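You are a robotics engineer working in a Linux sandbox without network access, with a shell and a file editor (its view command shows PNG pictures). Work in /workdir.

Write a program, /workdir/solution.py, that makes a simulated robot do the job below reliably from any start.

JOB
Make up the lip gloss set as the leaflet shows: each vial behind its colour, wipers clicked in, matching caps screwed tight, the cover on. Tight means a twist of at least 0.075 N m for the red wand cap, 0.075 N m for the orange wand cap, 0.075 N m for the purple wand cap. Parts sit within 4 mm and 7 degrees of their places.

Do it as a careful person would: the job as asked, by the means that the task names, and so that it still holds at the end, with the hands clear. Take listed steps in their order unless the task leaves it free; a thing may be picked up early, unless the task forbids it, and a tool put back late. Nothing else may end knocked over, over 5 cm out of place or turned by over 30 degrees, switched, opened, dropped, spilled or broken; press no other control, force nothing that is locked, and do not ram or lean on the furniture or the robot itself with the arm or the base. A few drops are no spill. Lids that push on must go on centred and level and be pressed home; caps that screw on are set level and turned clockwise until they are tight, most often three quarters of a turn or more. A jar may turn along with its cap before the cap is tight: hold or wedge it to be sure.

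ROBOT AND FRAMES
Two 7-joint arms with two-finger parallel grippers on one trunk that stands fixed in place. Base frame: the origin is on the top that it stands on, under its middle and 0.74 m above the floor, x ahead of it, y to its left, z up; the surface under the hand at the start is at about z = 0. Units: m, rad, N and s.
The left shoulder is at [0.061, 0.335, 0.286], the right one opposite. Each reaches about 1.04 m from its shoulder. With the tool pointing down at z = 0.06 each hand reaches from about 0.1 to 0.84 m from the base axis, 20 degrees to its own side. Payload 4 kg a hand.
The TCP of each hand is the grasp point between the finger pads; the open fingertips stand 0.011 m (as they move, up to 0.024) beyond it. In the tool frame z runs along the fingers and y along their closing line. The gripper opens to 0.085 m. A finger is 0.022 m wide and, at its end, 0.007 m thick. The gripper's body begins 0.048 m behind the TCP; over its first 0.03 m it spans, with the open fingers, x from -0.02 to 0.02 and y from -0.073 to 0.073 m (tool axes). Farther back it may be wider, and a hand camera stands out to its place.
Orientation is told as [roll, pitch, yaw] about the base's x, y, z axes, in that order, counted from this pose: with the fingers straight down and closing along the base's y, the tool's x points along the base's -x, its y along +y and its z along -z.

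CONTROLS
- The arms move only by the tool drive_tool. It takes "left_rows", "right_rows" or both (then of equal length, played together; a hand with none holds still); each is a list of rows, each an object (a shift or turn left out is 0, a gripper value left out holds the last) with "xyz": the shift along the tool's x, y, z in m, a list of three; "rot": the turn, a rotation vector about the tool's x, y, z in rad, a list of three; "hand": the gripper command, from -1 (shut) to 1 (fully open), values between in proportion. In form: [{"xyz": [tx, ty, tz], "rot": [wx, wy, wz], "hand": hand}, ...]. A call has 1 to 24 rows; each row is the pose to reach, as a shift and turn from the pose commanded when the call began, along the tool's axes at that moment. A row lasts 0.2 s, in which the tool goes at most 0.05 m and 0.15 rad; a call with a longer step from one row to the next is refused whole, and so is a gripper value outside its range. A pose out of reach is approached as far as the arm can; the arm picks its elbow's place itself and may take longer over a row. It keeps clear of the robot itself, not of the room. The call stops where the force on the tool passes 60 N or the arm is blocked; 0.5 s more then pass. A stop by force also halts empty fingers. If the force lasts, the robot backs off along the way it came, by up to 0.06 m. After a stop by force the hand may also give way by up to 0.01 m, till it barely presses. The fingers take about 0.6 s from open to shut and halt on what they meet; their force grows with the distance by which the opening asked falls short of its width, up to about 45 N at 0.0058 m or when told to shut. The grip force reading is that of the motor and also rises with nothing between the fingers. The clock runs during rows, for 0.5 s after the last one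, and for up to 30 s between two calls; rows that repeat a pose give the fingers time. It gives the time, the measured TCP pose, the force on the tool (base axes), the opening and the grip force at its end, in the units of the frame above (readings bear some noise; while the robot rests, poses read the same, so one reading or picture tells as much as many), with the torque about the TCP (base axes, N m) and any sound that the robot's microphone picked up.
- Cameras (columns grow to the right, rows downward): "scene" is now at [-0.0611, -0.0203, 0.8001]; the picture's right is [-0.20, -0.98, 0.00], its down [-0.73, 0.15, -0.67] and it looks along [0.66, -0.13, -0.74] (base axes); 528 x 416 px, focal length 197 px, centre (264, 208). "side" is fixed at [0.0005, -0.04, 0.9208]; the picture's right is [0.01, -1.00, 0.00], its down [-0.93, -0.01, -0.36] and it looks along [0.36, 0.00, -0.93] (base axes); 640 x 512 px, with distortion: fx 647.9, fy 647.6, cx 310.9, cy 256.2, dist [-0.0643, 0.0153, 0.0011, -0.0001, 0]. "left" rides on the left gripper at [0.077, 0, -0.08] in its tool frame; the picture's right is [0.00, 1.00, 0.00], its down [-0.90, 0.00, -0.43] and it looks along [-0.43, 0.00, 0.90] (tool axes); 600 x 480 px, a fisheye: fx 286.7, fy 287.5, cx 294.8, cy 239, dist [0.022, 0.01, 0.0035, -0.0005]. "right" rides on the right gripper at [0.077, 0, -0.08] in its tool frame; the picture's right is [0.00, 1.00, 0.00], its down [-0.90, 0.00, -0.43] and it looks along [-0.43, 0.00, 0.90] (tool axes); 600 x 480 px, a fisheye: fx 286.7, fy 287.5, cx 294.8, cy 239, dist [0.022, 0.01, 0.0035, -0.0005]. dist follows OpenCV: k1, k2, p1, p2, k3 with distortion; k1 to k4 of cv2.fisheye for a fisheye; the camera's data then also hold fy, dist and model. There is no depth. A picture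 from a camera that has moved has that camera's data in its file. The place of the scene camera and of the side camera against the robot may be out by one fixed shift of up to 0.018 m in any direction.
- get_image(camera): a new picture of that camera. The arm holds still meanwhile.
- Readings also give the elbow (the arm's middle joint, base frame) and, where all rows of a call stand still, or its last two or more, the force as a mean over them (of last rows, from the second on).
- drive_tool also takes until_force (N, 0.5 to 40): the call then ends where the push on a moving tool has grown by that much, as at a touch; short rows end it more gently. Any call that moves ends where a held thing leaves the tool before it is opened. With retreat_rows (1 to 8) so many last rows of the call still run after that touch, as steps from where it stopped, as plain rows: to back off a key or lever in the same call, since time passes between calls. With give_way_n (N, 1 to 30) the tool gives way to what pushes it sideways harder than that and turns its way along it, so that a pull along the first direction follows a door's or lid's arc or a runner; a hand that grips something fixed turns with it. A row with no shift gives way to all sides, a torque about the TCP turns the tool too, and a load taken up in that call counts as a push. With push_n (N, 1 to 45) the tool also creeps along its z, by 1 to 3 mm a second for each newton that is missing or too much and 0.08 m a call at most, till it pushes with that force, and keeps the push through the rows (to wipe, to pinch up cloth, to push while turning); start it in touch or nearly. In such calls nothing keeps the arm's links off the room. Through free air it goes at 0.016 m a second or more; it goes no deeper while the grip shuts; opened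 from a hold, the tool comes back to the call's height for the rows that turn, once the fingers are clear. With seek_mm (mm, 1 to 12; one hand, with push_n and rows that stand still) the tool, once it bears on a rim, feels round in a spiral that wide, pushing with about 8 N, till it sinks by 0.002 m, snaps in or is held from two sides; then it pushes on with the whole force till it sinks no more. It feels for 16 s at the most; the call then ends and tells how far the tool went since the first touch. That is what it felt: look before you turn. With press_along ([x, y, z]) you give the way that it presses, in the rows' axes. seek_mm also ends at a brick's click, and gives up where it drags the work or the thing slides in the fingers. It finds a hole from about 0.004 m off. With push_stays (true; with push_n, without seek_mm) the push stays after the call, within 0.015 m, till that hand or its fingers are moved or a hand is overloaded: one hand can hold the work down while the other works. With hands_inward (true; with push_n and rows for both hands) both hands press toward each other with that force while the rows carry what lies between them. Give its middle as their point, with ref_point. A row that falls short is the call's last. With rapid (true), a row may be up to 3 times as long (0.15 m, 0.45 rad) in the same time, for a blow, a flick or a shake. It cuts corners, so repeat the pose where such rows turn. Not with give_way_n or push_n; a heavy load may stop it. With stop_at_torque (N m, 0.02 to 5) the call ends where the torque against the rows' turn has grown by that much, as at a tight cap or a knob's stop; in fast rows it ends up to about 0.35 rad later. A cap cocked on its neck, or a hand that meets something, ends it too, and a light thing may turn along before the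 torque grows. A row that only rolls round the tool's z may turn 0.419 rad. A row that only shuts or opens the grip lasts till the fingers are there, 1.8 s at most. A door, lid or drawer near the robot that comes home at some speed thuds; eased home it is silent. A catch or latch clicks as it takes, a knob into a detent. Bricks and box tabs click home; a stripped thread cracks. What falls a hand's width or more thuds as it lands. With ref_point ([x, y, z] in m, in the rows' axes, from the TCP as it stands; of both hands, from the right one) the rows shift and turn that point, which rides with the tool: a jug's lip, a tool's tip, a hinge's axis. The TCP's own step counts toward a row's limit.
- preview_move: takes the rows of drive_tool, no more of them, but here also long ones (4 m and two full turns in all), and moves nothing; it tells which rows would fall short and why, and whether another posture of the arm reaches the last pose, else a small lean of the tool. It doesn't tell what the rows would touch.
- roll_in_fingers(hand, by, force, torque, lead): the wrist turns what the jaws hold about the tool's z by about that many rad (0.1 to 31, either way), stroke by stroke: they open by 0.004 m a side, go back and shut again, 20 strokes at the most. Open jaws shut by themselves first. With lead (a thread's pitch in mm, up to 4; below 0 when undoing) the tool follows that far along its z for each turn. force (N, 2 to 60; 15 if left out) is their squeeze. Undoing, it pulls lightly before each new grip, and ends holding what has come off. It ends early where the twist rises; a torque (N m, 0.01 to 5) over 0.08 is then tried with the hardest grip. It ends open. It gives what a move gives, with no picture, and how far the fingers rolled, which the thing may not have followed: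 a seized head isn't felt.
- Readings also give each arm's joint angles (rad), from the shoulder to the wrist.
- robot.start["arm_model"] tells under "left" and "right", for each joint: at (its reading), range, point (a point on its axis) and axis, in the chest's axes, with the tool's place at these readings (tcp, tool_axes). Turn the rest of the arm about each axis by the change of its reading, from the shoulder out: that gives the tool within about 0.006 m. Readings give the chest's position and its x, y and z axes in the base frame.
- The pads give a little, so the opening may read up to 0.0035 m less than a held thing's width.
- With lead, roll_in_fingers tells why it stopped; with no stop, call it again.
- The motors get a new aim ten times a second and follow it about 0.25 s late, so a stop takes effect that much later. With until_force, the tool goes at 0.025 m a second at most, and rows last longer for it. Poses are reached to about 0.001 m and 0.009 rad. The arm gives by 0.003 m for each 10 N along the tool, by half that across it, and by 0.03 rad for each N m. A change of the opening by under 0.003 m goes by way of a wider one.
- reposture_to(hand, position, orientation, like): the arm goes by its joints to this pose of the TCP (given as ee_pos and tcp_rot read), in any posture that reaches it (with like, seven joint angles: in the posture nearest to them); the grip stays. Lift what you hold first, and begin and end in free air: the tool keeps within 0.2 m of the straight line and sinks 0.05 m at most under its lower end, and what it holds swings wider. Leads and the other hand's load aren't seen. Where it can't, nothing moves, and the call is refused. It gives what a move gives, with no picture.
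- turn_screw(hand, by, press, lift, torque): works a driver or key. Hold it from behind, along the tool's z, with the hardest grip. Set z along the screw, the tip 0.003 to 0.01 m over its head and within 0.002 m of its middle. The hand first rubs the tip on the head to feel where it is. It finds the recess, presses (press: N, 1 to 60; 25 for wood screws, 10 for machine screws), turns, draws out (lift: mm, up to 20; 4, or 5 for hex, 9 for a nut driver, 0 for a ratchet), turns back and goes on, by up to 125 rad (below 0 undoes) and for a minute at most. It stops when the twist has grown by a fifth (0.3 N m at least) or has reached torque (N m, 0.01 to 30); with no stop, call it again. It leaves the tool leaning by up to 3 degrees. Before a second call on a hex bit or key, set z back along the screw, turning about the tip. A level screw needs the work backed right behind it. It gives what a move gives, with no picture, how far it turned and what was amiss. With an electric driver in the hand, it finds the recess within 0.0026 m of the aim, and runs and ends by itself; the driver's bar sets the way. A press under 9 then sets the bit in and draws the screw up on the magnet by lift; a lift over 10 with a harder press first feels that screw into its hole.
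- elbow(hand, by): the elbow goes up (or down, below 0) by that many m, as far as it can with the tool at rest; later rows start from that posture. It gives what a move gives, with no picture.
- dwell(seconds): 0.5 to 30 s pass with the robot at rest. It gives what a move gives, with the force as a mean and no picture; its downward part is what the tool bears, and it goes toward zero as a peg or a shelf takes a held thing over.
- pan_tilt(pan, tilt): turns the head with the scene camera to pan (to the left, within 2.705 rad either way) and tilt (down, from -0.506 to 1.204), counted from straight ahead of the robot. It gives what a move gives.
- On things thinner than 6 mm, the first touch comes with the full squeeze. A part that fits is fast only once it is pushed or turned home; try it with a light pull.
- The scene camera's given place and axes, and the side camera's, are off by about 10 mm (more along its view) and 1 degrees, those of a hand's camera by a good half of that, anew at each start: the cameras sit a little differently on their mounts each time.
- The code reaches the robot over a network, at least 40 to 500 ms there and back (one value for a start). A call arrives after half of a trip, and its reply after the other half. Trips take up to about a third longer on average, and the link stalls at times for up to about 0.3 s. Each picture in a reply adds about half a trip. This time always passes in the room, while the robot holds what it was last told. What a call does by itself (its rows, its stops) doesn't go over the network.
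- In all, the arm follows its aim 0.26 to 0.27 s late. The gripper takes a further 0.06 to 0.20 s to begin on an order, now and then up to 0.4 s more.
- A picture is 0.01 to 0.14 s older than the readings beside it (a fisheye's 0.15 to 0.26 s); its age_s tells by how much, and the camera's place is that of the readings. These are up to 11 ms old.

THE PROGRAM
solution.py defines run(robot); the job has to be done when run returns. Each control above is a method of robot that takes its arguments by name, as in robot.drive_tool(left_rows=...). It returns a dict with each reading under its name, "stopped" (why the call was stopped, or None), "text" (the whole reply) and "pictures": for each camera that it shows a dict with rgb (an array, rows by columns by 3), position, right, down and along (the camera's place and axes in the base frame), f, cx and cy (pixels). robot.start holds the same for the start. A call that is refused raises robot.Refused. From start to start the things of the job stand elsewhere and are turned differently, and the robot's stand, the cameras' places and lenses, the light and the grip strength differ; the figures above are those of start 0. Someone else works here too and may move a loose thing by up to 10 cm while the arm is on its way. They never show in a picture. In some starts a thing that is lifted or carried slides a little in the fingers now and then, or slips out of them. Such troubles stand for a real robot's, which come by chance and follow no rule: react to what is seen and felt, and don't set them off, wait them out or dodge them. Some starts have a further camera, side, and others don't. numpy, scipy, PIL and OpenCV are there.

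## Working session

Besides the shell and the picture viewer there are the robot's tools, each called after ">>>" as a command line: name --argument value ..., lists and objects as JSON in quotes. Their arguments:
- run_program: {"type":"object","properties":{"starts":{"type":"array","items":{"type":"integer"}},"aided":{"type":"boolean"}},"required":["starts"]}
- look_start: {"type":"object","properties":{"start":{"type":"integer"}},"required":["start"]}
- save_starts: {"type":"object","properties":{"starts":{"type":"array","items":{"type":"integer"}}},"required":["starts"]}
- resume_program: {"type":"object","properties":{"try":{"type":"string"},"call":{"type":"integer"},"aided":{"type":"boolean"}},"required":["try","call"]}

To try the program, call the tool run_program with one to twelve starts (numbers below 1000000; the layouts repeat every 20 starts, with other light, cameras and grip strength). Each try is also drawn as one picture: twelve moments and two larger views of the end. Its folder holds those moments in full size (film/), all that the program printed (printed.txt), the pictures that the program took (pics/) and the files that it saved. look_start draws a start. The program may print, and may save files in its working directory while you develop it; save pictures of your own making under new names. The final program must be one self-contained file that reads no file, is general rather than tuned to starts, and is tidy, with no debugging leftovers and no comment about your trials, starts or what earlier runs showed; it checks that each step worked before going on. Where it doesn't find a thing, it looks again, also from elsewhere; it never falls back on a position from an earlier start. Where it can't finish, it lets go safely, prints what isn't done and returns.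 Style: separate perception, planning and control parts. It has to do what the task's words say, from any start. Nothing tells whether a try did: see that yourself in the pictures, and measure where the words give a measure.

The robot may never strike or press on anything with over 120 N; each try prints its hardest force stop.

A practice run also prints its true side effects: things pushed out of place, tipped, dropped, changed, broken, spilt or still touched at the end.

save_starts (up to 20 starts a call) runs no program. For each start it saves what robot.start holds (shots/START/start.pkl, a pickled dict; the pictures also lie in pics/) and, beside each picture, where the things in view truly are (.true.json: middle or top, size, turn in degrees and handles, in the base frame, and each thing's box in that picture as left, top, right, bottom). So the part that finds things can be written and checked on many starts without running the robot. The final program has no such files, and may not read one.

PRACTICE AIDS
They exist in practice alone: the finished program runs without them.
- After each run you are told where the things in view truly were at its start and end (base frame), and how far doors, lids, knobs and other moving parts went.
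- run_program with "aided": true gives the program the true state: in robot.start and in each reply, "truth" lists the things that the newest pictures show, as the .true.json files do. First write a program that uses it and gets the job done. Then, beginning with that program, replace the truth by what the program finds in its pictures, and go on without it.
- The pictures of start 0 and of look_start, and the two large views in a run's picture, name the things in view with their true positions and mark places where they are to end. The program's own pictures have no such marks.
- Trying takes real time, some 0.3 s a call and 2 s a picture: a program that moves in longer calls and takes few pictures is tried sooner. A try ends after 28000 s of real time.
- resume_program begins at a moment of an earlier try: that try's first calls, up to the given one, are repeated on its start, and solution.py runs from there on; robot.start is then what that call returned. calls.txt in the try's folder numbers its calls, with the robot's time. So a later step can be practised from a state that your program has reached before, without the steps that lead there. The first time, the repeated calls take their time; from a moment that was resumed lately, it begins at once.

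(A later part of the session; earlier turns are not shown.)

>>> run_program --starts '[0,2,8,9,11,12,13,16]' --aided true

```text
start 0: the program ran to its end; ended at 1619 s after 536 calls; force stops 0; side effects: gs cover was dropped, not set down; picture: runs/023_start0/film.png
truly, at the start (base frame, m): gloss stand middle [0.431, 0.026, 0.015], turned 143.0 degrees; red gloss vial middle [0.429, 0.255, 0.044], turned -86.0 degrees; orange gloss vial middle [0.433, 0.2, 0.044], turned -86.0 degrees; purple gloss vial middle [0.425, 0.31, 0.044], turned -86.0 degrees; clear cover middle [0.409, -0.249, 0.058], turned -116.0 degrees; white wiper middle [0.344, 0.305, 0.017], turned 153.0 degrees; red wand cap middle [0.3, -0.257, 0.055], turned -116.0 degrees; white wiper middle [0.348, 0.245, 0.017], turned -131.0 degrees; orange wand cap middle [0.338, -0.135, 0.054], turned -26.0 degrees; white wiper middle [0.356, 0.206, 0.017], turned -143.0 degrees; purple wand cap middle [0.324, -0.207, 0.055], turned -116.0 degrees; gloss set leaflet middle [0.618, 0.02, 0.133], turned -90.0 degrees; wand board middle [0.364, -0.227, 0.032], turned -116.0 degrees; vial board middle [0.394, 0.252, 0.009], turned -86.0 degrees
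truly, at the end (base frame, m): gloss stand middle [0.431, 0.026, 0.015], turned 143.0 degrees; red gloss vial middle [0.464, 0.001, 0.048], turned -36.0 degrees; orange gloss vial middle [0.431, 0.026, 0.048], turned -127.0 degrees; purple gloss vial middle [0.397, 0.052, 0.048], turned -127.0 degrees; clear cover middle [0.431, 0.027, 0.061], turned -37.0 degrees; white wiper middle [0.344, 0.305, 0.017], turned 153.0 degrees; red wand cap middle [0.3, -0.257, 0.055], turned -116.0 degrees; white wiper middle [0.348, 0.245, 0.017], turned -131.0 degrees; orange wand cap middle [0.338, -0.135, 0.054], turned -26.0 degrees; white wiper middle [0.356, 0.206, 0.017], turned -143.0 degrees; purple wand cap middle [0.322, -0.207, 0.055], turned -115.0 degrees; vial board middle [0.394, 0.252, 0.009], turned -86.0 degrees; wand board middle [0.364, -0.227, 0.032], turned -116.0 degrees
-- round
Trying again: the cover slipped out of the fingers
Trying again: the cover is nowhere to be seen
Trying again: the cover is no longer where it was
-- round
Trying again: the cover slipped out of the fingers
-- round
Trying again: the cover slipped out of the fingers
The set is made up.

start 2: the program ran to its end; ended at 2306 s after 666 calls; force stops 0; side effects: none; picture: runs/023_start2/film.png
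truly, at the start (base frame, m): gloss stand middle [0.209, 0.256, 0.015], turned -68.0 degrees; red gloss vial middle [0.42, 0.232, 0.044], turned -88.0 degrees; orange gloss vial middle [0.421, 0.177, 0.044], turned -88.0 degrees; purple gloss vial middle [0.418, 0.287, 0.044], turned -88.0 degrees; clear cover middle [0.372, -0.257, 0.058], turned -82.0 degrees; white wiper middle [0.345, 0.285, 0.017], turned -88.0 degrees; red wand cap middle [0.285, -0.324, 0.055], turned -82.0 degrees; white wiper middle [0.347, 0.23, 0.017], turned -88.0 degrees; orange wand cap middle [0.287, -0.199, 0.054], turned 179.0 degrees; white wiper middle [0.348, 0.175, 0.017], turned -88.0 degrees; purple wand cap middle [0.301, -0.281, 0.054], turned 22.0 degrees; wand board middle [0.323, -0.264, 0.032], turned -82.0 degrees; gloss set leaflet middle [0.611, 0.037, 0.133], turned -93.0 degrees; vial board middle [0.385, 0.231, 0.009], turned -88.0 degrees; post board middle [0.615, -0.042, 0.671], turned -90.0 degrees
truly, at the end (base frame, m): gloss stand middle [0.243, 0.153, 0.015], turned -99.0 degrees; red gloss vial middle [0.25, 0.195, 0.048], turned -9.0 degrees; orange gloss vial middle [0.243, 0.154, 0.048], turned -100.0 degrees; purple gloss vial middle [0.236, 0.112, 0.048], turned 171.0 degrees; clear cover middle [0.341, -0.258, 0.056], turned 97.0 degrees; white wiper middle [0.345, 0.285, 0.017], turned -88.0 degrees; red wand cap middle [0.284, -0.328, 0.055], turned -84.0 degrees; white wiper middle [0.347, 0.23, 0.017], turned -88.0 degrees; orange wand cap middle [0.283, -0.201, 0.066], turned 150.0 degrees; white wiper middle [0.348, 0.175, 0.017], turned -95.0 degrees; purple wand cap middle [0.295, -0.284, 0.066], turned 29.0 degrees; wand board middle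 [0.323, -0.265, 0.032], turned -82.0 degrees; vial board middle [0.385, 0.231, 0.009], turned -88.0 degrees
-- round
Trying again: the cover slipped out of the fingers
Trying again: the right arm was stopped: stopped (right hand): the held thing left the tool; the commanded pose is now the measured one
-- round
Trying again: the cover slipped out of the fingers
-- round
Trying again: the cover slipped out of the fingers
Trying again: the cover is nowhere to be seen
Trying again: no hand can take hold of the cover
Stopped, as no hand can take hold of the cover.  Still to do: put the cover on.

start 8: the program crashed; ended at 711 s after 279 calls; force stops 0; side effects: none; picture: runs/023_start8/film.png
truly, at the start (base frame, m): gloss stand middle [0.216, 0.068, 0.015], turned 147.0 degrees; red gloss vial middle [0.323, 0.265, 0.044], turned -86.0 degrees; orange gloss vial middle [0.327, 0.21, 0.044], turned -86.0 degrees; purple gloss vial middle [0.319, 0.32, 0.044], turned -86.0 degrees; clear cover middle [0.352, -0.199, 0.058], turned 93.0 degrees; white wiper middle [0.262, 0.319, 0.017], turned 42.0 degrees; red wand cap middle [0.269, -0.303, 0.055], turned -72.0 degrees; white wiper middle [0.25, 0.26, 0.017], turned -86.0 degrees; orange wand cap middle [0.235, -0.198, 0.055], turned -72.0 degrees; white wiper middle [0.254, 0.224, 0.017], turned -72.0 degrees; purple wand cap middle [0.252, -0.251, 0.055], turned -72.0 degrees; gloss set leaflet middle [0.56, -0.01, 0.133], turned -90.0 degrees; wand board middle [0.295, -0.237, 0.032], turned -72.0 degrees; vial board middle [0.288, 0.263, 0.009], turned -86.0 degrees
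truly, at the end (base frame, m): gloss stand middle [0.216, 0.068, 0.015], turned 147.0 degrees; red gloss vial middle [0.252, 0.045, 0.048], turned -123.0 degrees; orange gloss vial middle [0.216, 0.067, 0.048], turned -123.0 degrees; purple gloss vial middle [0.181, 0.09, 0.048], turned -123.0 degrees; clear cover middle [0.225, 0.062, 0.069], turned 147.0 degrees; white wiper middle [0.262, 0.319, 0.017], turned 42.0 degrees; red wand cap middle [0.269, -0.303, 0.055], turned -72.0 degrees; white wiper middle [0.25, 0.26, 0.017], turned -86.0 degrees; orange wand cap middle [0.235, -0.198, 0.055], turned -72.0 degrees; white wiper middle [0.254, 0.224, 0.017], turned -72.0 degrees; purple wand cap middle [0.252, -0.251, 0.055], turned -72.0 degrees; vial board middle [0.288, 0.263, 0.009], turned -86.0 degrees; wand board middle [0.295, -0.237, 0.032], turned -72.0 degrees
Trying again: the red vial slipped out of the fingers
Trying again: the left arm was stopped: stopped (left hand): the held thing left the tool; the commanded pose is now the measured one
-- round
Trying again: the cover slipped out of the fingers
Trying again: the cover slipped out of the fingers
Trying again: the right arm was stopped: stopped (right hand): the held thing left the tool; the commanded pose is now the measured one
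Traceback (most recent call last):
  File "solution.py", line 2496, in run
    try: _run(robot)
         ~~~~^^^^^^^
  File "solution.py", line 2386, in run
    job.attempt(steps[0][1])
    ~~~~~~~~~~~^^^^^^^^^^^^^
  File "solution.py", line 2279, in attempt
    return step()
  File "solution.py", line 2419, in back
    def back(): self.relocate(self.scene.cover,[_DROP['home']])
                ~~~~~~~~~~~~~^^^^^^^^^^^^^^^^^^^^^^^^^^^^^^^^^^
  File "solution.py", line 2176, in relocate
    plan = self.planner.staging(thing, places, self.active)
  File "solution.py", line 1553, in staging
    picks = self.picks(thing, thing.pose, all_grips(thing.model), favourite)
  File "solution.py", line 1521, in picks
    cost, tool = self.easiest(space, [same @ grasp for same in equivalents(thing.model, pose)])
                                                               ~~~~~~~~~~~^^^^^^^^^^^^^^^^^^^
  File "solution.py", line 1437, in equivalents
    return [pose @ spin for spin in spins(model.symmetry)]
            ~~~~~^~~~~~
ValueError: matmul: Input operand 0 does not have enough dimensions (has 0, gufunc core with signature (n?,k),(k,m?)->(n?,m?) requires 1)

start 9: the program ran to its end; ended at 1794 s after 559 calls; force stops 0; side effects: none; picture: runs/023_start9/film.png
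truly, at the start (base frame, m): gloss stand middle [0.256, 0.008, 0.015], turned -180.0 degrees; red gloss vial middle [0.369, 0.327, 0.044], turned -108.0 degrees; orange gloss vial middle [0.352, 0.274, 0.044], turned -108.0 degrees; purple gloss vial middle [0.385, 0.379, 0.044], turned -108.0 degrees; clear cover middle [0.357, -0.154, 0.058], turned -95.0 degrees; white wiper middle [0.316, 0.401, 0.017], turned -108.0 degrees; red wand cap middle [0.258, -0.201, 0.055], turned -95.0 degrees; white wiper middle [0.286, 0.366, 0.017], turned -142.0 degrees; orange wand cap middle [0.267, -0.091, 0.055], turned -95.0 degrees; white wiper middle [0.282, 0.297, 0.017], turned -108.0 degrees; purple wand cap middle [0.262, -0.146, 0.055], turned -95.0 degrees; wand board middle [0.307, -0.15, 0.032], turned -95.0 degrees; gloss set leaflet middle [0.564, 0.053, 0.133], turned -90.0 degrees; vial board middle [0.335, 0.337, 0.009], turned -108.0 degrees
truly, at the end (base frame, m): gloss stand middle [0.255, 0.008, 0.015], turned -180.0 degrees; red gloss vial middle [0.298, 0.008, 0.048], turned 91.0 degrees; orange gloss vial middle [0.255, 0.008, 0.048], turned -89.0 degrees; purple gloss vial middle [0.213, 0.008, 0.048], turned -90.0 degrees; clear cover middle [0.256, 0.008, 0.061], turned 0.0 degrees; white wiper middle [0.316, 0.401, 0.017], turned -108.0 degrees; red wand cap middle [0.258, -0.201, 0.055], turned -95.0 degrees; white wiper middle [0.286, 0.366, 0.017], turned -142.0 degrees; orange wand cap middle [0.266, -0.093, 0.055], turned -88.0 degrees; white wiper middle [0.282, 0.297, 0.017], turned -108.0 degrees; purple wand cap middle [0.263, -0.146, 0.055], turned -95.0 degrees; vial board middle [0.335, 0.337, 0.009], turned -108.0 degrees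; wand board middle [0.307, -0.15, 0.032], turned -95.0 degrees
Trying again: the red vial slipped out of the fingers
-- round
Trying again: the cover slipped out of the fingers
-- round
Trying again: the cover slipped out of the fingers
Trying again: the cover is nowhere to be seen
-- round
Trying again: the cover slipped out of the fingers
The set is made up.

start 11: the program ran to its end; ended at 1234 s after 488 calls; force stops 0; side effects: none; picture: runs/023_start11/film.png
truly, at the start (base frame, m): gloss stand middle [0.306, 0.02, 0.015], turned 134.0 degrees; red gloss vial middle [0.338, 0.277, 0.044], turned -118.0 degrees; orange gloss vial middle [0.325, 0.238, 0.044], turned -104.0 degrees; purple gloss vial middle [0.351, 0.345, 0.044], turned -104.0 degrees; clear cover middle [0.328, -0.212, 0.058], turned -84.0 degrees; white wiper middle [0.28, 0.362, 0.017], turned -104.0 degrees; red wand cap middle [0.24, -0.277, 0.055], turned -84.0 degrees; white wiper middle [0.267, 0.309, 0.017], turned -104.0 degrees; orange wand cap middle [0.228, -0.167, 0.055], turned -84.0 degrees; white wiper middle [0.254, 0.255, 0.017], turned -104.0 degrees; purple wand cap middle [0.234, -0.222, 0.055], turned -84.0 degrees; gloss set leaflet middle [0.545, 0.093, 0.133], turned -88.0 degrees; wand board middle [0.279, -0.217, 0.032], turned -84.0 degrees; vial board middle [0.304, 0.3, 0.009], turned -104.0 degrees
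truly, at the end (base frame, m): gloss stand middle [0.304, 0.024, 0.015], turned 138.0 degrees; red gloss vial middle [0.336, -0.003, 0.048], turned 138.0 degrees; orange gloss vial middle [0.305, 0.024, 0.048], turned -132.0 degrees; purple gloss vial middle [0.273, 0.052, 0.048], turned -132.0 degrees; clear cover middle [0.304, 0.025, 0.061], turned -42.0 degrees; white wiper middle [0.28, 0.362, 0.017], turned -104.0 degrees; red wand cap middle [0.237, -0.277, 0.055], turned -84.0 degrees; white wiper middle [0.267, 0.309, 0.017], turned -104.0 degrees; orange wand cap middle [0.225, -0.168, 0.055], turned -84.0 degrees; white wiper middle [0.254, 0.255, 0.017], turned -104.0 degrees; purple wand cap middle [0.232, -0.222, 0.055], turned -84.0 degrees; vial board middle [0.304, 0.3, 0.009], turned -104.0 degrees; wand board middle [0.278, -0.217, 0.032], turned -84.0 degrees; gloss set leaflet middle [0.55, 0.096, 0.133], turned -87.0 degrees
-- round
Trying again: the cover slipped out of the fingers
-- round
Trying again: the cover slipped out of the fingers
-- round
Trying again: the cover slipped out of the fingers
The set is made up.

start 12: the program ran to its end; ended at 1006 s after 271 calls; force stops 0; side effects: none; picture: runs/023_start12/film.png
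truly, at the start (base frame, m): gloss stand middle [0.334, 0.078, 0.015], turned -68.0 degrees; red gloss vial middle [0.289, 0.308, 0.044], turned -97.0 degrees; orange gloss vial middle [0.282, 0.253, 0.044], turned -97.0 degrees; purple gloss vial middle [0.295, 0.362, 0.044], turned -97.0 degrees; clear cover middle [0.309, -0.173, 0.058], turned -86.0 degrees; white wiper middle [0.232, 0.38, 0.017], turned 10.0 degrees; red wand cap middle [0.218, -0.234, 0.055], turned -86.0 degrees; white wiper middle [0.23, 0.33, 0.017], turned 159.0 degrees; orange wand cap middle [0.21, -0.125, 0.055], turned -86.0 degrees; white wiper middle [0.23, 0.276, 0.017], turned -45.0 degrees; purple wand cap middle [0.214, -0.179, 0.055], turned -86.0 degrees; gloss set leaflet middle [0.51, 0.054, 0.133], turned -87.0 degrees; wand board middle [0.259, -0.176, 0.032], turned -86.0 degrees; vial board middle [0.254, 0.312, 0.009], turned -97.0 degrees
truly, at the end (base frame, m): gloss stand middle [0.334, 0.078, 0.015], turned -68.0 degrees; red gloss vial middle [0.318, 0.117, 0.048], turned 112.0 degrees; orange gloss vial middle [0.333, 0.078, 0.048], turned -158.0 degrees; purple gloss vial middle [0.35, 0.04, 0.048], turned -158.0 degrees; clear cover middle [0.415, -0.347, 0.021], turned -85.0 degrees; white wiper middle [0.232, 0.38, 0.017], turned 10.0 degrees; red wand cap middle [0.218, -0.234, 0.055], turned -86.0 degrees; white wiper middle [0.23, 0.33, 0.017], turned 159.0 degrees; orange wand cap middle [0.21, -0.125, 0.055], turned -86.0 degrees; white wiper middle [0.23, 0.276, 0.017], turned -45.0 degrees; purple wand cap middle [0.214, -0.18, 0.055], turned -86.0 degrees; vial board middle [0.254, 0.312, 0.009], turned -97.0 degrees; wand board middle [0.259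, -0.176, 0.032], turned -86.0 degrees; gloss set leaflet middle [0.522, 0.057, 0.133], turned -84.0 degrees
-- round
Trying again: the cover slipped out of the fingers
Trying again: the cover slipped out of the fingers
Trying again: the cover is nowhere to be seen
Stopped, as the left arm was stopped: out of reach.  Still to do: put the cover on; back; arm; put the cover on; back; arm; put the cover on.

start 13: the program ran to its end; ended at 1204 s after 431 calls; force stops 0; side effects: gs cover was dropped, not set down; picture: runs/023_start13/film.png
truly, at the start (base frame, m): gloss stand middle [0.292, 0.043, 0.015], turned -46.0 degrees; red gloss vial middle [0.389, 0.291, 0.044], turned -92.0 degrees; orange gloss vial middle [0.387, 0.236, 0.044], turned -92.0 degrees; purple gloss vial middle [0.402, 0.364, 0.044], turned 97.0 degrees; clear cover middle [0.372, -0.252, 0.058], turned -69.0 degrees; white wiper middle [0.309, 0.36, 0.017], turned -109.0 degrees; red wand cap middle [0.304, -0.338, 0.055], turned -69.0 degrees; white wiper middle [0.316, 0.294, 0.017], turned -92.0 degrees; orange wand cap middle [0.264, -0.235, 0.055], turned -69.0 degrees; white wiper middle [0.314, 0.239, 0.017], turned -92.0 degrees; purple wand cap middle [0.284, -0.286, 0.055], turned -69.0 degrees; wand board middle [0.326, -0.27, 0.032], turned -69.0 degrees; gloss set leaflet middle [0.568, 0.02, 0.133], turned -90.0 degrees; vial board middle [0.354, 0.292, 0.009], turned -92.0 degrees
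truly, at the end (base frame, m): gloss stand middle [0.292, 0.043, 0.015], turned -46.0 degrees; red gloss vial middle [0.263, 0.073, 0.048], turned -46.0 degrees; orange gloss vial middle [0.293, 0.043, 0.048], turned -136.0 degrees; purple gloss vial middle [0.321, 0.012, 0.048], turned 44.0 degrees; clear cover middle [0.292, 0.042, 0.061], turned -46.0 degrees; white wiper middle [0.309, 0.36, 0.017], turned -109.0 degrees; red wand cap middle [0.303, -0.338, 0.055], turned -69.0 degrees; white wiper middle [0.316, 0.294, 0.017], turned -92.0 degrees; orange wand cap middle [0.262, -0.236, 0.055], turned -68.0 degrees; white wiper middle [0.314, 0.239, 0.017], turned -92.0 degrees; purple wand cap middle [0.282, -0.287, 0.055], turned -68.0 degrees; wand board middle [0.326, -0.27, 0.032], turned -69.0 degrees; vial board middle [0.354, 0.292, 0.009], turned -92.0 degrees
-- round
Trying again: the cover slipped out of the fingers
-- round
Trying again: the cover slipped out of the fingers
-- round
Trying again: the cover slipped out of the fingers
The set is made up.

start 16: the program ran to its end; ended at 2207 s after 551 calls; force stops 0; side effects: none; picture: runs/023_start16/film.png
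truly, at the start (base frame, m): gloss stand middle [0.278, 0.03, 0.015], turned 1.0 degrees; red gloss vial middle [0.33, 0.315, 0.044], turned 57.0 degrees; orange gloss vial middle [0.308, 0.246, 0.044], turned -92.0 degrees; purple gloss vial middle [0.329, 0.37, 0.044], turned 97.0 degrees; clear cover middle [0.295, -0.176, 0.058], turned -58.0 degrees; white wiper middle [0.238, 0.358, 0.017], turned -92.0 degrees; red wand cap middle [0.243, -0.273, 0.055], turned -58.0 degrees; white wiper middle [0.237, 0.303, 0.017], turned -92.0 degrees; orange wand cap middle [0.186, -0.18, 0.055], turned -58.0 degrees; white wiper middle [0.235, 0.248, 0.017], turned -92.0 degrees; purple wand cap middle [0.215, -0.226, 0.055], turned -58.0 degrees; gloss set leaflet middle [0.502, 0.094, 0.133], turned -88.0 degrees; wand board middle [0.253, -0.203, 0.032], turned -58.0 degrees; vial board middle [0.275, 0.302, 0.009], turned -92.0 degrees
truly, at the end (base frame, m): gloss stand middle [0.28, 0.081, 0.015], turned 150.0 degrees; red gloss vial middle [0.316, 0.06, 0.048], turned 60.0 degrees; orange gloss vial middle [0.279, 0.081, 0.048], turned 60.0 degrees; purple gloss vial middle [0.243, 0.102, 0.048], turned -120.0 degrees; clear cover middle [0.373, 0.106, 0.049], turned -78.0 degrees; white wiper middle [0.238, 0.358, 0.017], turned -92.0 degrees; red wand cap middle [0.243, -0.274, 0.055], turned -59.0 degrees; white wiper middle [0.237, 0.303, 0.017], turned -92.0 degrees; orange wand cap middle [0.186, -0.18, 0.055], turned -59.0 degrees; white wiper middle [0.235, 0.248, 0.017], turned -92.0 degrees; purple wand cap middle [0.214, -0.227, 0.055], turned -59.0 degrees; vial board middle [0.275, 0.302, 0.009], turned -92.0 degrees; wand board middle [0.253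, -0.204, 0.032], turned -59.0 degrees; gloss set leaflet middle [0.502, 0.094, 0.133], turned -88.0 degrees
-- round
Trying again: the cover slipped out of the fingers
-- round
Trying again: the cover slipped out of the fingers
Trying again: the cover is nowhere to be seen
Trying again: the cover is nowhere to be seen
Stopped, as the cover is nowhere to be seen.  Still to do: put the cover on; back; arm; put the cover on.
```

```bash
cd /workdir/dev; ls; cat mk.sh; wc -l p[0-9]_*.py; mkdir -p bak23 && cp p[0-9]_*.py bak23/
```

```text
a5.py
bak16
bak17
bak19
bak20
col.py
dbg.py
dv.py
e1.py
e10.py
e11.py
e12.py
e13.py
e14.py
e15.py
e16.py
e17.py
e18.py
e19.py
e2.py
e3.py
e4.py
e5.py
e6.py
e7.py
e8.py
e9.py
ed.py
eh.py
eh5.py
g2.py
g3.py
g4.py
geo.py
lib0.py
m.py
mk.sh
mt.pkl
mv.py
o1.txt
old
p0_head.py
p1_see.py
p2_find.py
p3_scene.py
p4_plan.py
p5_ctrl.py
p6_job.py
sm.sh
swivel.py
t1.py
t10.py
t11.py
t12.py
t13.py
t14.py
t15.py
t16.py
t17.py
t18.py
t19.py
t2.py
t20.py
t21.py
t22.py
t23.py
t24.py
t25.py
t26.py
t27.py
t28.py
t29.py
t3.py
t30.py
t31.py
t32.py
t4.py
t5.py
t6.py
t7.py
t8.py
t9.py
tq.sh
tr.sh
trf.sh
v1.py
v2.py
v3.py
v4.py
v5.py
xcover.py
xdrop.py
#!/bin/bash
# mk.sh            -> final solution.py ; mk.sh dbg [exp.py] -> with tracing
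cd /workdir/dev
if [ "$1" = dbg ]; then cat p[0-9]_*.py $2 dbg.py > ../solution.py; else cat p[0-9]_*.py > ../solution.py; fi
python3 -m py_compile ../solution.py && rm -rf ../__pycache__
   245 p0_head.py
   326 p1_see.py
   417 p2_find.py
   173 p3_scene.py
   565 p4_plan.py
   233 p5_ctrl.py
   433 p6_job.py
  2392 total
```

```bash
cd /workdir/dev; cat p0_head.py p1_see.py
```

```text
"""Make up the lip gloss set: vials into the stand, wipers clicked in, caps screwed tight, cover on.

Perception fits the parts' outlines to pictures of the hand cameras, whose mounts are calibrated
on the stand.  Planning chooses the hand, the grasp and the path.  Control drives the arms.
The job ties them together and checks each step by sight and by touch.

Poses are 4 x 4 matrices in the base frame; units are m, rad and N.
"""
import copy
import itertools
from contextlib import contextmanager, suppress
from dataclasses import dataclass, replace
from functools import cached_property, partial

import cv2
import numpy as np
from scipy.ndimage import gaussian_filter1d
from scipy.spatial.transform import Rotation

# ======================================================================================
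# Dimensions
# ======================================================================================

COLOURS = ("red", "orange", "purple")
SIDES = ("left", "right")

BOARD_TOP = 0.009
BOARD_RIM = 0.007
VIAL_FELT_HALF = (0.093, 0.073)
WAND_FELT_HALF = (0.093, 0.083)
PEGS = ((-0.055, 0.038), (0.0, 0.038), (0.055, 0.038))
PEG_RADIUS = 0.002
PEG_TOP = 0.017
RACK_TOP = 0.064
RACK_CORNERS = ((-0.078, -0.060, 0.0), (0.078, -0.030, RACK_TOP))

LEAFLET_HALF = 0.21
LEAFLET_HEIGHT = 0.305
LEAFLET_LEAN = np.radians(30)
LEAFLET_DEPTH = 0.193

STAND_HALF = (0.062, 0.018)
STAND_TOP = 0.030
PLINTH_HALF = (0.069, 0.025)
PLINTH_TOP = 0.012
SOCKET_HALF = 0.0115
SOCKET_FLOOR = 0.013
SOCKETS = (-0.042, 0.0, 0.042)
LABEL_LEVEL = 0.020

VIAL_HALF = 0.0109
VIAL_SHOULDER = 0.060
VIAL_HEIGHT = 0.070
NECK_RADIUS = 0.0074
NECK_BORE = 0.0058

WIPER_RADIUS = 0.0072
WIPER_BORE = 0.0045
WIPER_BODY = 0.0056
WIPER_FOOT = 0.0037
WIPER_TAPER = 0.0071
WIPER_FLANGE = 0.0122
WIPER_HEIGHT = 0.015
WIPER_SEAT = 0.058

CAP_RADIUS = 0.0109
CAP_HEIGHT = 0.0306
CAP_BAND = 0.004
CAP_RESTING = 0.0656
CAP_SEAT = 0.0604
THREAD_PITCH = 0.003
WAND_RADIUS = 0.0019
WAND_LENGTH = 0.050

COVER_HALF = (0.065, 0.021)
COVER_HEIGHT = 0.098
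COVER_WALL = 0.002
BADGE_RADIUS = 0.009

FULL_OPENING = 0.085
CAMERA_PLACE = (0.077, 0.0, -0.080)
CAMERA_PITCH = np.radians(25.5)

# ======================================================================================
# Geometry
# ======================================================================================

UP = np.array([0.0, 0.0, 1.0])
TOOL_DOWN = np.diag([-1.0, 1.0, -1.0, 1.0])


def frame(position=(0, 0, 0), rotation=np.eye(3)):
    pose = np.eye(4)
    pose[:3, :3], pose[:3, 3] = rotation, position
    return pose


def shift(x=0.0, y=0.0, z=0.0):
    return frame((x, y, z))


def turn(x=0.0, y=0.0, z=0.0):
    """The turn by a rotation vector."""
    return frame(rotation=Rotation.from_rotvec([x, y, z]).as_matrix())


def inverse(pose):
    return frame(-pose[:3, :3].T @ pose[:3, 3], pose[:3, :3].T)


def apply(pose, points):
    return np.asarray(points, float) @ pose[:3, :3].T + pose[:3, 3]


def rotation_vector(pose):
    return Rotation.from_matrix(pose[:3, :3]).as_rotvec()


def nudged(pose, step):
    """The pose after a shift and a turn (six numbers) along its own axes."""
    return pose @ shift(*step[:3]) @ turn(*step[3:])


def raised(pose, height):
    return shift(z=height) @ pose


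def heading(pose):
    return np.arctan2(pose[1, 0], pose[0, 0])


def tilt(pose):
    return np.arccos(np.clip(pose[2, 2], -1, 1))


def fall_line(pose):
    """The heading toward which a tilted pose leans."""
    return np.arctan2(pose[1, 2], pose[0, 2] + 1e-6)


def on_table(pose):
    return shift(*pose[:2, 3]) @ turn(z=heading(pose))


def length(vectors):
    return np.linalg.norm(vectors, axis=-1)


def unit(vectors):
    return vectors / (length(vectors)[..., None] + 1e-12)


def ramp(values, low, high):
    return np.clip((values - low) / (high - low), 0, 1)


def tool_pose(position, yaw=0.0, lean=0.0, roll=0.0):
    """A tool pose counted from straight down; a positive lean brings the camera on top."""
    return frame(position, Rotation.from_euler("xyz", [roll, lean, yaw]).as_matrix()) @ TOOL_DOWN


def tool_angles(pose):
    """Yaw, lean and roll of a tool pose."""
    return Rotation.from_matrix((pose @ TOOL_DOWN)[:3, :3]).as_euler("xyz")[::-1]


def fingertip_reach(opening):
    """How far the fingertips stand beyond the TCP; they swing forward as the gripper shuts."""
    return 0.024 - 0.057 + np.sqrt(0.057 ** 2 - (opening / 2 - 0.006) ** 2)


@dataclass
class Box:
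    """A box between two corners that are given in its own frame."""
    pose: np.ndarray
    low: tuple
    high: tuple

    def moved(self, pose):
        return Box(pose @ self.pose, self.low, self.high)

    def grown(self, margin):
        return Box(self.pose, np.subtract(self.low, margin), np.add(self.high, margin))

    def corners(self):
        return apply(self.pose, list(itertools.product(*zip(self.low, self.high))))

    def distance(self, points):
        """Distance of each point from the box, below zero inside it."""
        local = apply(inverse(self.pose), points)
        beyond = np.maximum(np.subtract(self.low, local), local - self.high)
        return length(np.maximum(beyond, 0)) + np.minimum(beyond.max(-1), 0)

    def hides(self, eye, points):
        """For each point, whether the box lies between it and the eye."""
        to_local = inverse(self.pose)
        start = apply(to_local, eye)
        way = apply(to_local, points) - start + 1e-12
        first, second = (self.low - start) / way, (self.high - start) / way
        enter, leave = np.minimum(first, second).max(-1), np.maximum(first, second).min(-1)
        return (enter < leave) & (enter < 1) & (leave > 0)


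def block(half_x, half_y, bottom, top):
    return Box(np.eye(4), (-half_x, -half_y, bottom), (half_x, half_y, top))


def circle(radius, z, count=28):
    angles = np.linspace(0, 2 * np.pi, count, endpoint=False)
    return np.c_[radius * np.cos(angles), radius * np.sin(angles), np.full(count, z)]


def rectangle(half_x, half_y, z, x=0.0):
    return np.array([(x + i * half_x, j * half_y, z) for i, j in ((1, 1), (-1, 1), (-1, -1), (1, -1))])


def cylinder(radius, bottom, top):
    return np.r_[circle(radius, bottom), circle(radius, top)]


def bevelled(box, bevel):
    """The corners of a box whose edges are cut back."""
    insets = bevel * (1 - np.eye(3))
    return np.concatenate([Box(box.pose, box.low + inset, box.high - inset).corners() for inset in insets])


def lattice(*axes):
    return np.array(list(itertools.product(*axes)), float)


def spins(count):
    """Evenly spaced turns about the z axis."""
    return [turn(z=2 * np.pi * k / count) for k in range(count)]


def finger_boxes(opening):
    """The fingers and the gripper's palm, in the tool frame."""
    gap, tip = opening / 2, fingertip_reach(opening)
    finger = [((-0.011, gap, tip - 0.038), (0.011, gap + 0.008, tip)),
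              ((-0.011, gap + 0.008, tip - 0.038), (0.011, gap + 0.016, tip - 0.018)),
              ((-0.019, gap + 0.002, -0.048), (0.019, gap + 0.036, tip - 0.036))]
    boxes = [Box(spin, *corners) for spin in spins(2) for corners in finger]
    return boxes + [block(0.02, 0.073, -0.078, -0.048)]


# ======================================================================================
# Perception: cameras and pictures
# ======================================================================================

TABLE_COLOUR = np.array([139.0, 120.0, 92.5])
HUES = {"red": (-17, 20), "orange": (-53, -24), "purple": (32, 80)}
CUES = {"light": (0.1, 0.5, 0.4),     # brightness, with white well above wood and copper
        "grey": (-1.33, 0.0, 2.0),    # zero on wood in any light, above it on paper and felt
        "cool": (-1.5, 0.0, 1.7),     # higher through the cover, whatever lies behind it
        "tint": (1.18, -2.0, 0.82)}   # zero on wood and on greys, above it on the gloss colours


class HandCamera:
    """A fisheye on a gripper.  Its mount and its colour balance are learnt during the run."""

    def __init__(self, picture):
        self.focal = np.array([picture["f"], picture["fy"]])
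        self.centre = np.array([picture["cx"], picture["cy"]])
        self.size = picture["rgb"].shape[:2]
        self.warp = np.r_[np.asarray(picture["dist"])[::-1], 1.0]
        self.mount = shift(*CAMERA_PLACE) @ turn(y=-CAMERA_PITCH) @ turn(z=np.pi / 2)
        self.gain = None

    def balance(self, rgb):
        """Set the gains from the table's wood, which fills most of a picture from above."""
        pixels = cv2.blur(rgb[:len(rgb) * 5 // 8], (5, 5)).reshape(-1, 3) + 1.0
        red, blue = np.log(pixels[:, [0, 2]] / pixels[:, [1]]).T
        lit = pixels[:, 1] > 30
        warmth = red - blue
        wood = lit & (abs(warmth - np.percentile(warmth[lit], 65)) < 0.15)
        level = np.median(pixels[wood, 1]) * np.exp([np.median(red[wood]), 0, np.median(blue[wood])])
        self.gain = (TABLE_COLOUR / level).astype(np.float32)

    def pixels(self, points):
        radius = length(points[..., :2]) + 1e-12
        angle = np.arctan2(radius, points[..., 2])
        scale = angle * np.polyval(self.warp, angle ** 2) / radius
        return self.centre + self.focal * points[..., :2] * scale[..., None]

    def rays(self, pixels):
        flat = (np.asarray(pixels, float) - self.centre) / self.focal
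        angle = radius = length(flat)
        for _ in range(6):
            angle = radius / np.polyval(self.warp, angle ** 2)
        return np.concatenate([unit(flat) * np.sin(angle)[..., None], np.cos(angle)[..., None]], -1)


def sample(image, pixels):
    """Bilinear samples of an image at an array of pixel places."""
    grid = np.asarray(pixels, np.float32)
    rows = grid.reshape(len(grid), -1, 2)
    values = cv2.remap(image, rows, None, cv2.INTER_LINEAR, borderMode=cv2.BORDER_REPLICATE)
    return values.reshape(grid.shape[:-1] + image.shape[2:])


class Viewpoint:
    """A hand camera at a tool pose, with the hand and its load in front of it."""

    def __init__(self, camera, tool, opening, load=()):
        self.camera, self.tool, self.opening = camera, tool, opening
        self.hand = [box.grown(0.0005).moved(tool) for box in finger_boxes(opening)]
        self.load = [box.moved(tool) for box in load]

    @property
    def pose(self):
        return self.tool @ self.camera.mount

    @property
    def eye(self):
        return self.pose[:3, 3]

    def project(self, points):
        return self.camera.pixels(apply(inverse(self.pose), points))

    def rays(self, pixels):
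        return self.camera.rays(pixels) @ self.pose[:3, :3].T

    def shows(self, points, screens=()):
        """For each point, whether it is in the picture and behind neither the hand nor a screen."""
        pixels = self.project(points)
        rows, columns = self.camera.size
        seen = ((pixels > 4) & (pixels < (columns - 5, 0.88 * rows))).all(-1)
        seen &= length((pixels - self.camera.centre) / self.camera.focal) < 1.1
        for box in (*self.hand, *self.load, *screens):
            seen &= ~box.hides(self.eye, points)
        return seen


class View(Viewpoint):
    """A picture with the viewpoint that it was taken from."""

    def __init__(self, camera, rgb, tool, opening, load=()):
        super().__init__(camera, tool, opening, load)
        if camera.gain is None:
            camera.balance(rgb)
        self.rgb = rgb.astype(np.float32) * camera.gain

    def unloaded(self):
        """The same view, in which the hand's load counts as hiding nothing."""
        view = copy.copy(self)
        view.load = []
        return view

    @cached_property
    def paint(self):
        """For white and for each gloss colour, how much each pixel looks like it (0 to 255)."""
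        smooth = cv2.GaussianBlur(self.rgb, (0, 0), 0.7)
        logs = np.log(smooth + 3)
        red, blue = logs[..., 0] - logs[..., 1], logs[..., 2] - logs[..., 1]
        hue = np.degrees(np.arctan2(blue, red))
        vivid = ramp(red + 0.48 * blue, 0.08, 0.17) * ramp(logs.max(-1), np.log(28), np.log(40))
        paint = {colour: vivid * ramp(hue, low - 4, low) * ramp(hue, high + 4, high)
                 for colour, (low, high) in HUES.items()}
        around = cv2.medianBlur(np.uint8(np.minimum(smooth[..., 2], 255)), 51)
        pale = (1 - vivid) * ramp(red - blue, 0.25, 0.15)
        paint["white"] = pale * ramp(smooth[..., 2] / (around + 10.0), 1.1, 1.3)
        return {name: np.uint8(255 * share) for name, share in paint.items()}

    @cached_property
    def haze(self):
        """The paints, blurred so that thin fringes fade and near misses still count."""
        return {name: cv2.GaussianBlur(share, (0, 0), 2.0) for name, share in self.paint.items()}


# ======================================================================================
# Perception: outlines and their fit to pictures
# ======================================================================================

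@dataclass
class Stroke:
    """Directed edges in a thing's frame.  The cue names the image that is stronger on their
    left as seen; "any" stands for a change of colour of either sign."""
    starts: np.ndarray
    ends: np.ndarray
    cue: str

    def spread(self, counts):
        """So many points on each edge, with their directions."""
        counts = np.clip(counts, 1, 40).astype(int)
        edge = np.repeat(np.arange(len(counts)), counts)
        share = np.concatenate([np.arange(1, count + 1) / (count + 1) for count in counts])
        ways = (self.ends - self.starts)[edge]
        return self.starts[edge] + share[:, None] * ways, ways

    def surrounds(self, eye, points):
        """For each point, whether the eye sees it inside this convex loop."""
        return ((points - eye) @ np.cross(self.ends - eye, self.starts - eye).T > 0).all(1)


def loop(corners, cue):
    return Stroke(corners, np.roll(corners, -1, 0), cue)


def silhouette(corners, eye, cue):
    """The outline of a convex body as seen from the eye."""
    along = unit(corners.mean(0) - eye)
    across = unit(np.cross(along, np.eye(3)[np.argmin(abs(along))]))
    rays = corners - eye
    flat = np.c_[rays @ across, rays @ np.cross(across, along)] / (rays @ along)[:, None]
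    return loop(corners[cv2.convexHull(np.float32(1000 * flat), returnPoints=False).ravel()], cue)


@dataclass
class Shape:
    """What a thing looks like: strokes on its top, and the joint silhouette of convex bodies,
    each given as its corners and its cue.  Its riders are boxes that it carries and that hide parts of it.
    The strokes of a clear thing also show from behind."""
    middle: tuple
    marks: tuple = ()
    bodies: tuple = ()
    riders: tuple = ()
    clear: bool = False

    def marks_in_sight(self, eye):
        if self.clear:
            return [mark for mark in self.marks if abs(unit(eye - mark.starts[0])[2]) > 0.2]
        return self.marks if unit(eye - self.middle)[2] > 0.4 else ()

    def outline(self, eye, spacing=0.0105):
        """Points at an angular spacing, their directions and the cue, for each stroke in sight."""
        rims = [silhouette(corners, eye, cue) for corners, cue in self.bodies]
        for k, stroke in enumerate((*rims, *self.marks_in_sight(eye))):
            angles = length(unit(stroke.ends - eye) - unit(stroke.starts - eye))
            points, ways = stroke.spread(angles / spacing - 1)
            free = np.ones(len(points), bool)
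            for rim in rims:
                if k < len(rims) and rim is not stroke:
                    free &= ~rim.surrounds(eye, points)
            yield points[free], ways[free], stroke.cue


@dataclass
class Edges:
    """Points of an outline (in the thing's frame) and the picture's edges matched to them."""
    view: View
    points: np.ndarray
    pixels: np.ndarray
    normals: np.ndarray
    found: np.ndarray

    def misses(self, pose):
        """How many pixels each point lies outside its edge."""
        return ((self.view.project(apply(pose, self.points)) - self.pixels) * self.normals).sum(1)

    def slopes(self, pose, pivot):
        """How the misses change as the points shift and turn along the axes of a pivot pose."""
        points = apply(pose, self.points)
        moved = self.view.project(points[:, None] + 1e-5 * pivot[:3, :3].T)
        along = ((moved - self.view.project(points)[:, None]) * self.normals[:, None]).sum(-1) / 1e-5
        return np.c_[along, np.cross(apply(inverse(pivot), points), along)]


def nearest_edges(view, pixels, normals, cue, reach):
    """Along each normal, the offset of the likeliest edge within reach, and whether there is one."""
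    per_pixel, margin = 4, 10
    offsets = np.arange(-int(reach * per_pixel) - margin, int(reach * per_pixel) + margin + 1) / per_pixel
    lines = pixels[:, None] + offsets[:, None] * normals[:, None]
    aside = np.c_[normals[:, 1], -normals[:, 0]][:, None]
    profiles = sum(sample(view.rgb, lines + k * aside) for k in (-1, 0, 1)) / 3
    fall = -gaussian_filter1d(profiles, 0.65 * per_pixel, axis=1, order=1) * per_pixel
    fall = length(fall) if cue == "any" else fall @ CUES.get(cue, CUES["tint"])
    peaks = (fall >= np.roll(fall, 1, 1)) & (fall > np.roll(fall, -1, 1)) & (abs(offsets) <= reach)
    peaks &= fall > {"light": 4.0, "any": 2.5}.get(cue, 2.0)
    if cue in COLOURS:
        paint = sample(view.paint[cue], lines) / 255
        tint = paint * (profiles @ CUES["tint"]) / (profiles.sum(-1) + 1)
        (paint_in, paint_out), (tint_in, tint_out) = ((np.roll(a, 6, 1), np.roll(a, -margin, 1)) for a in (paint, tint))
        peaks &= (paint_in - paint_out > 0.3) | (paint_in > 0.9) & (tint_out < 0.6 * tint_in)
    merit = peaks * np.sqrt(abs(fall)) * np.exp(-0.5 * (offsets / reach) ** 2)
    rows, best = np.arange(len(pixels)), merit.argmax(1)
    before, at, after = (fall[rows, best + k] for k in (-1, 0, 1))
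    between = np.clip(0.5 * (before - after) / np.minimum(before - 2 * at + after, -1e-6), -1, 1)
    return offsets[best] + between / per_pixel, merit[rows, best] > 0


def match_edges(view, shape, pose, reach, screens=()):
    columns = [[np.zeros((0, 3))], [np.zeros((0, 2))], [np.zeros((0, 2))], [np.zeros(0, bool)]]
    screens = [*screens, *(box.moved(pose) for box in shape.riders)]
    for points, ways, cue in shape.outline(apply(inverse(pose), view.eye)):
        seen = view.shows(apply(pose, points), screens)
        if seen.any():
            points, ways = points[seen], ways[seen]
            pixels = view.project(apply(pose, points))
            tangents = unit(view.project(apply(pose, points + 1e-3 * ways)) - pixels)
            normals = np.c_[-tangents[:, 1], tangents[:, 0]]
            offsets, found = nearest_edges(view, pixels, normals, cue, reach)
            for column, values in zip(columns, (points, pixels + offsets[:, None] * normals, normals, found)):
                column.append(values)
    return Edges(view, *map(np.concatenate, columns))


@dataclass
class Fit:
    """A fitted pose with the edges that each view offered."""
    pose: np.ndarray
    edges: list

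    @cached_property
    def hits(self):
        """For each view, which of its outline points lie on an edge."""
        limits = [max(1.2, 0.0005 * e.view.camera.focal[0] / length(e.view.eye - self.pose[:3, 3]))
                  for e in self.edges]
        return [e.found & (abs(e.misses(self.pose)) < limit) for e, limit in zip(self.edges, limits)]

    @property
    def support(self):
        """The share of the visible outline that lies on edges."""
        hits = np.concatenate(self.hits)
        return hits.sum() / max(len(hits), 16)

    @property
    def witnesses(self):
        """How many views bear the pose out."""
        return sum(hits.sum() >= max(8, 0.4 * len(hits)) for hits in self.hits)


def freedom(across=0.02, height=1e-5, tip=1e-5, spin=0.3):
    """How far a fit may shift and turn a thing, as standard deviations along level axes."""
    return np.array([across, across, height, tip, tip, spin])


def robust_step(slopes, misses, scale, gone, allowed):
    """One Gauss-Newton step that discounts stray edges and holds to a prior."""
    weights = 1 / (1 + (misses / scale) ** 2)
    prior = 1 / allowed ** 2
    normal = slopes.T @ (weights[:, None] * slopes) + np.diag(prior)
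    return -np.linalg.solve(normal, slopes.T @ (weights * misses) + prior * gone)


def fit_shape(shape, guess, views, allowed, screens=(), reach=8.0, axes=np.eye(3)):
    """Move a shape from a guess until its outline lies on the views' edges.
    It may shift and turn about its middle, along the given axes, as far as allowed."""
    pivot = frame(apply(guess, shape.middle), axes)
    held, gone = inverse(pivot) @ guess, np.zeros(6)
    reaches = [r for r in (24, 16, 12, 8, 8, 5, 3, 2, 2) if r <= reach]
    for span in reaches:
        edges = [match_edges(view, shape, pivot @ held, span, screens) for view in views]
        for _ in range(3):
            misses = np.concatenate([e.misses(pivot @ held)[e.found] for e in edges])
            slopes = np.concatenate([e.slopes(pivot @ held, pivot)[e.found] for e in edges])
            step = robust_step(slopes, misses, max(0.4, span / 4), gone, allowed)
            pivot, gone = nudged(pivot, step), gone + step
    return Fit(pivot @ held, edges)


def calibrate_mount(camera, shape, fits):
    """Refine a camera's mount from fits of the resting stand in single views from several poses.
    Returns the stand's pose, or None, with the mount unchanged, if the views disagree."""
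    stand, first_mount = on_table(fits[-1].pose), camera.mount
    flips = [turn(z=np.pi * (np.cos(heading(fit.pose) - heading(stand)) < 0)) for fit in fits]
    edges = [match_edges(fit.edges[0].view, shape, fit.pose @ flip, 2) for fit, flip in zip(fits, flips)]
    allowed, gone = np.r_[freedom(0.1, spin=1.0), [0.02] * 6], np.zeros(12)
    for scale in (30, 10, 3, 1, 0.7, 0.5, 0.5, 0.5):
        misses = np.concatenate([e.misses(stand)[e.found] for e in edges])
        slopes = np.concatenate([np.c_[e.slopes(stand, stand), -e.slopes(stand, e.view.pose)][e.found]
                                 for e in edges])
        step = robust_step(slopes, misses, scale, gone, allowed)
        stand, camera.mount, gone = nudged(stand, step[:6]), nudged(camera.mount, step[6:]), gone + step
        if scale <= 1:
            edges = [match_edges(e.view, shape, stand, 3) for e in edges]
    if min(hits.sum() / max(len(hits), 1) for hits in Fit(stand, edges).hits) < 0.5:
        camera.mount = first_mount
        return None
    return stand
```

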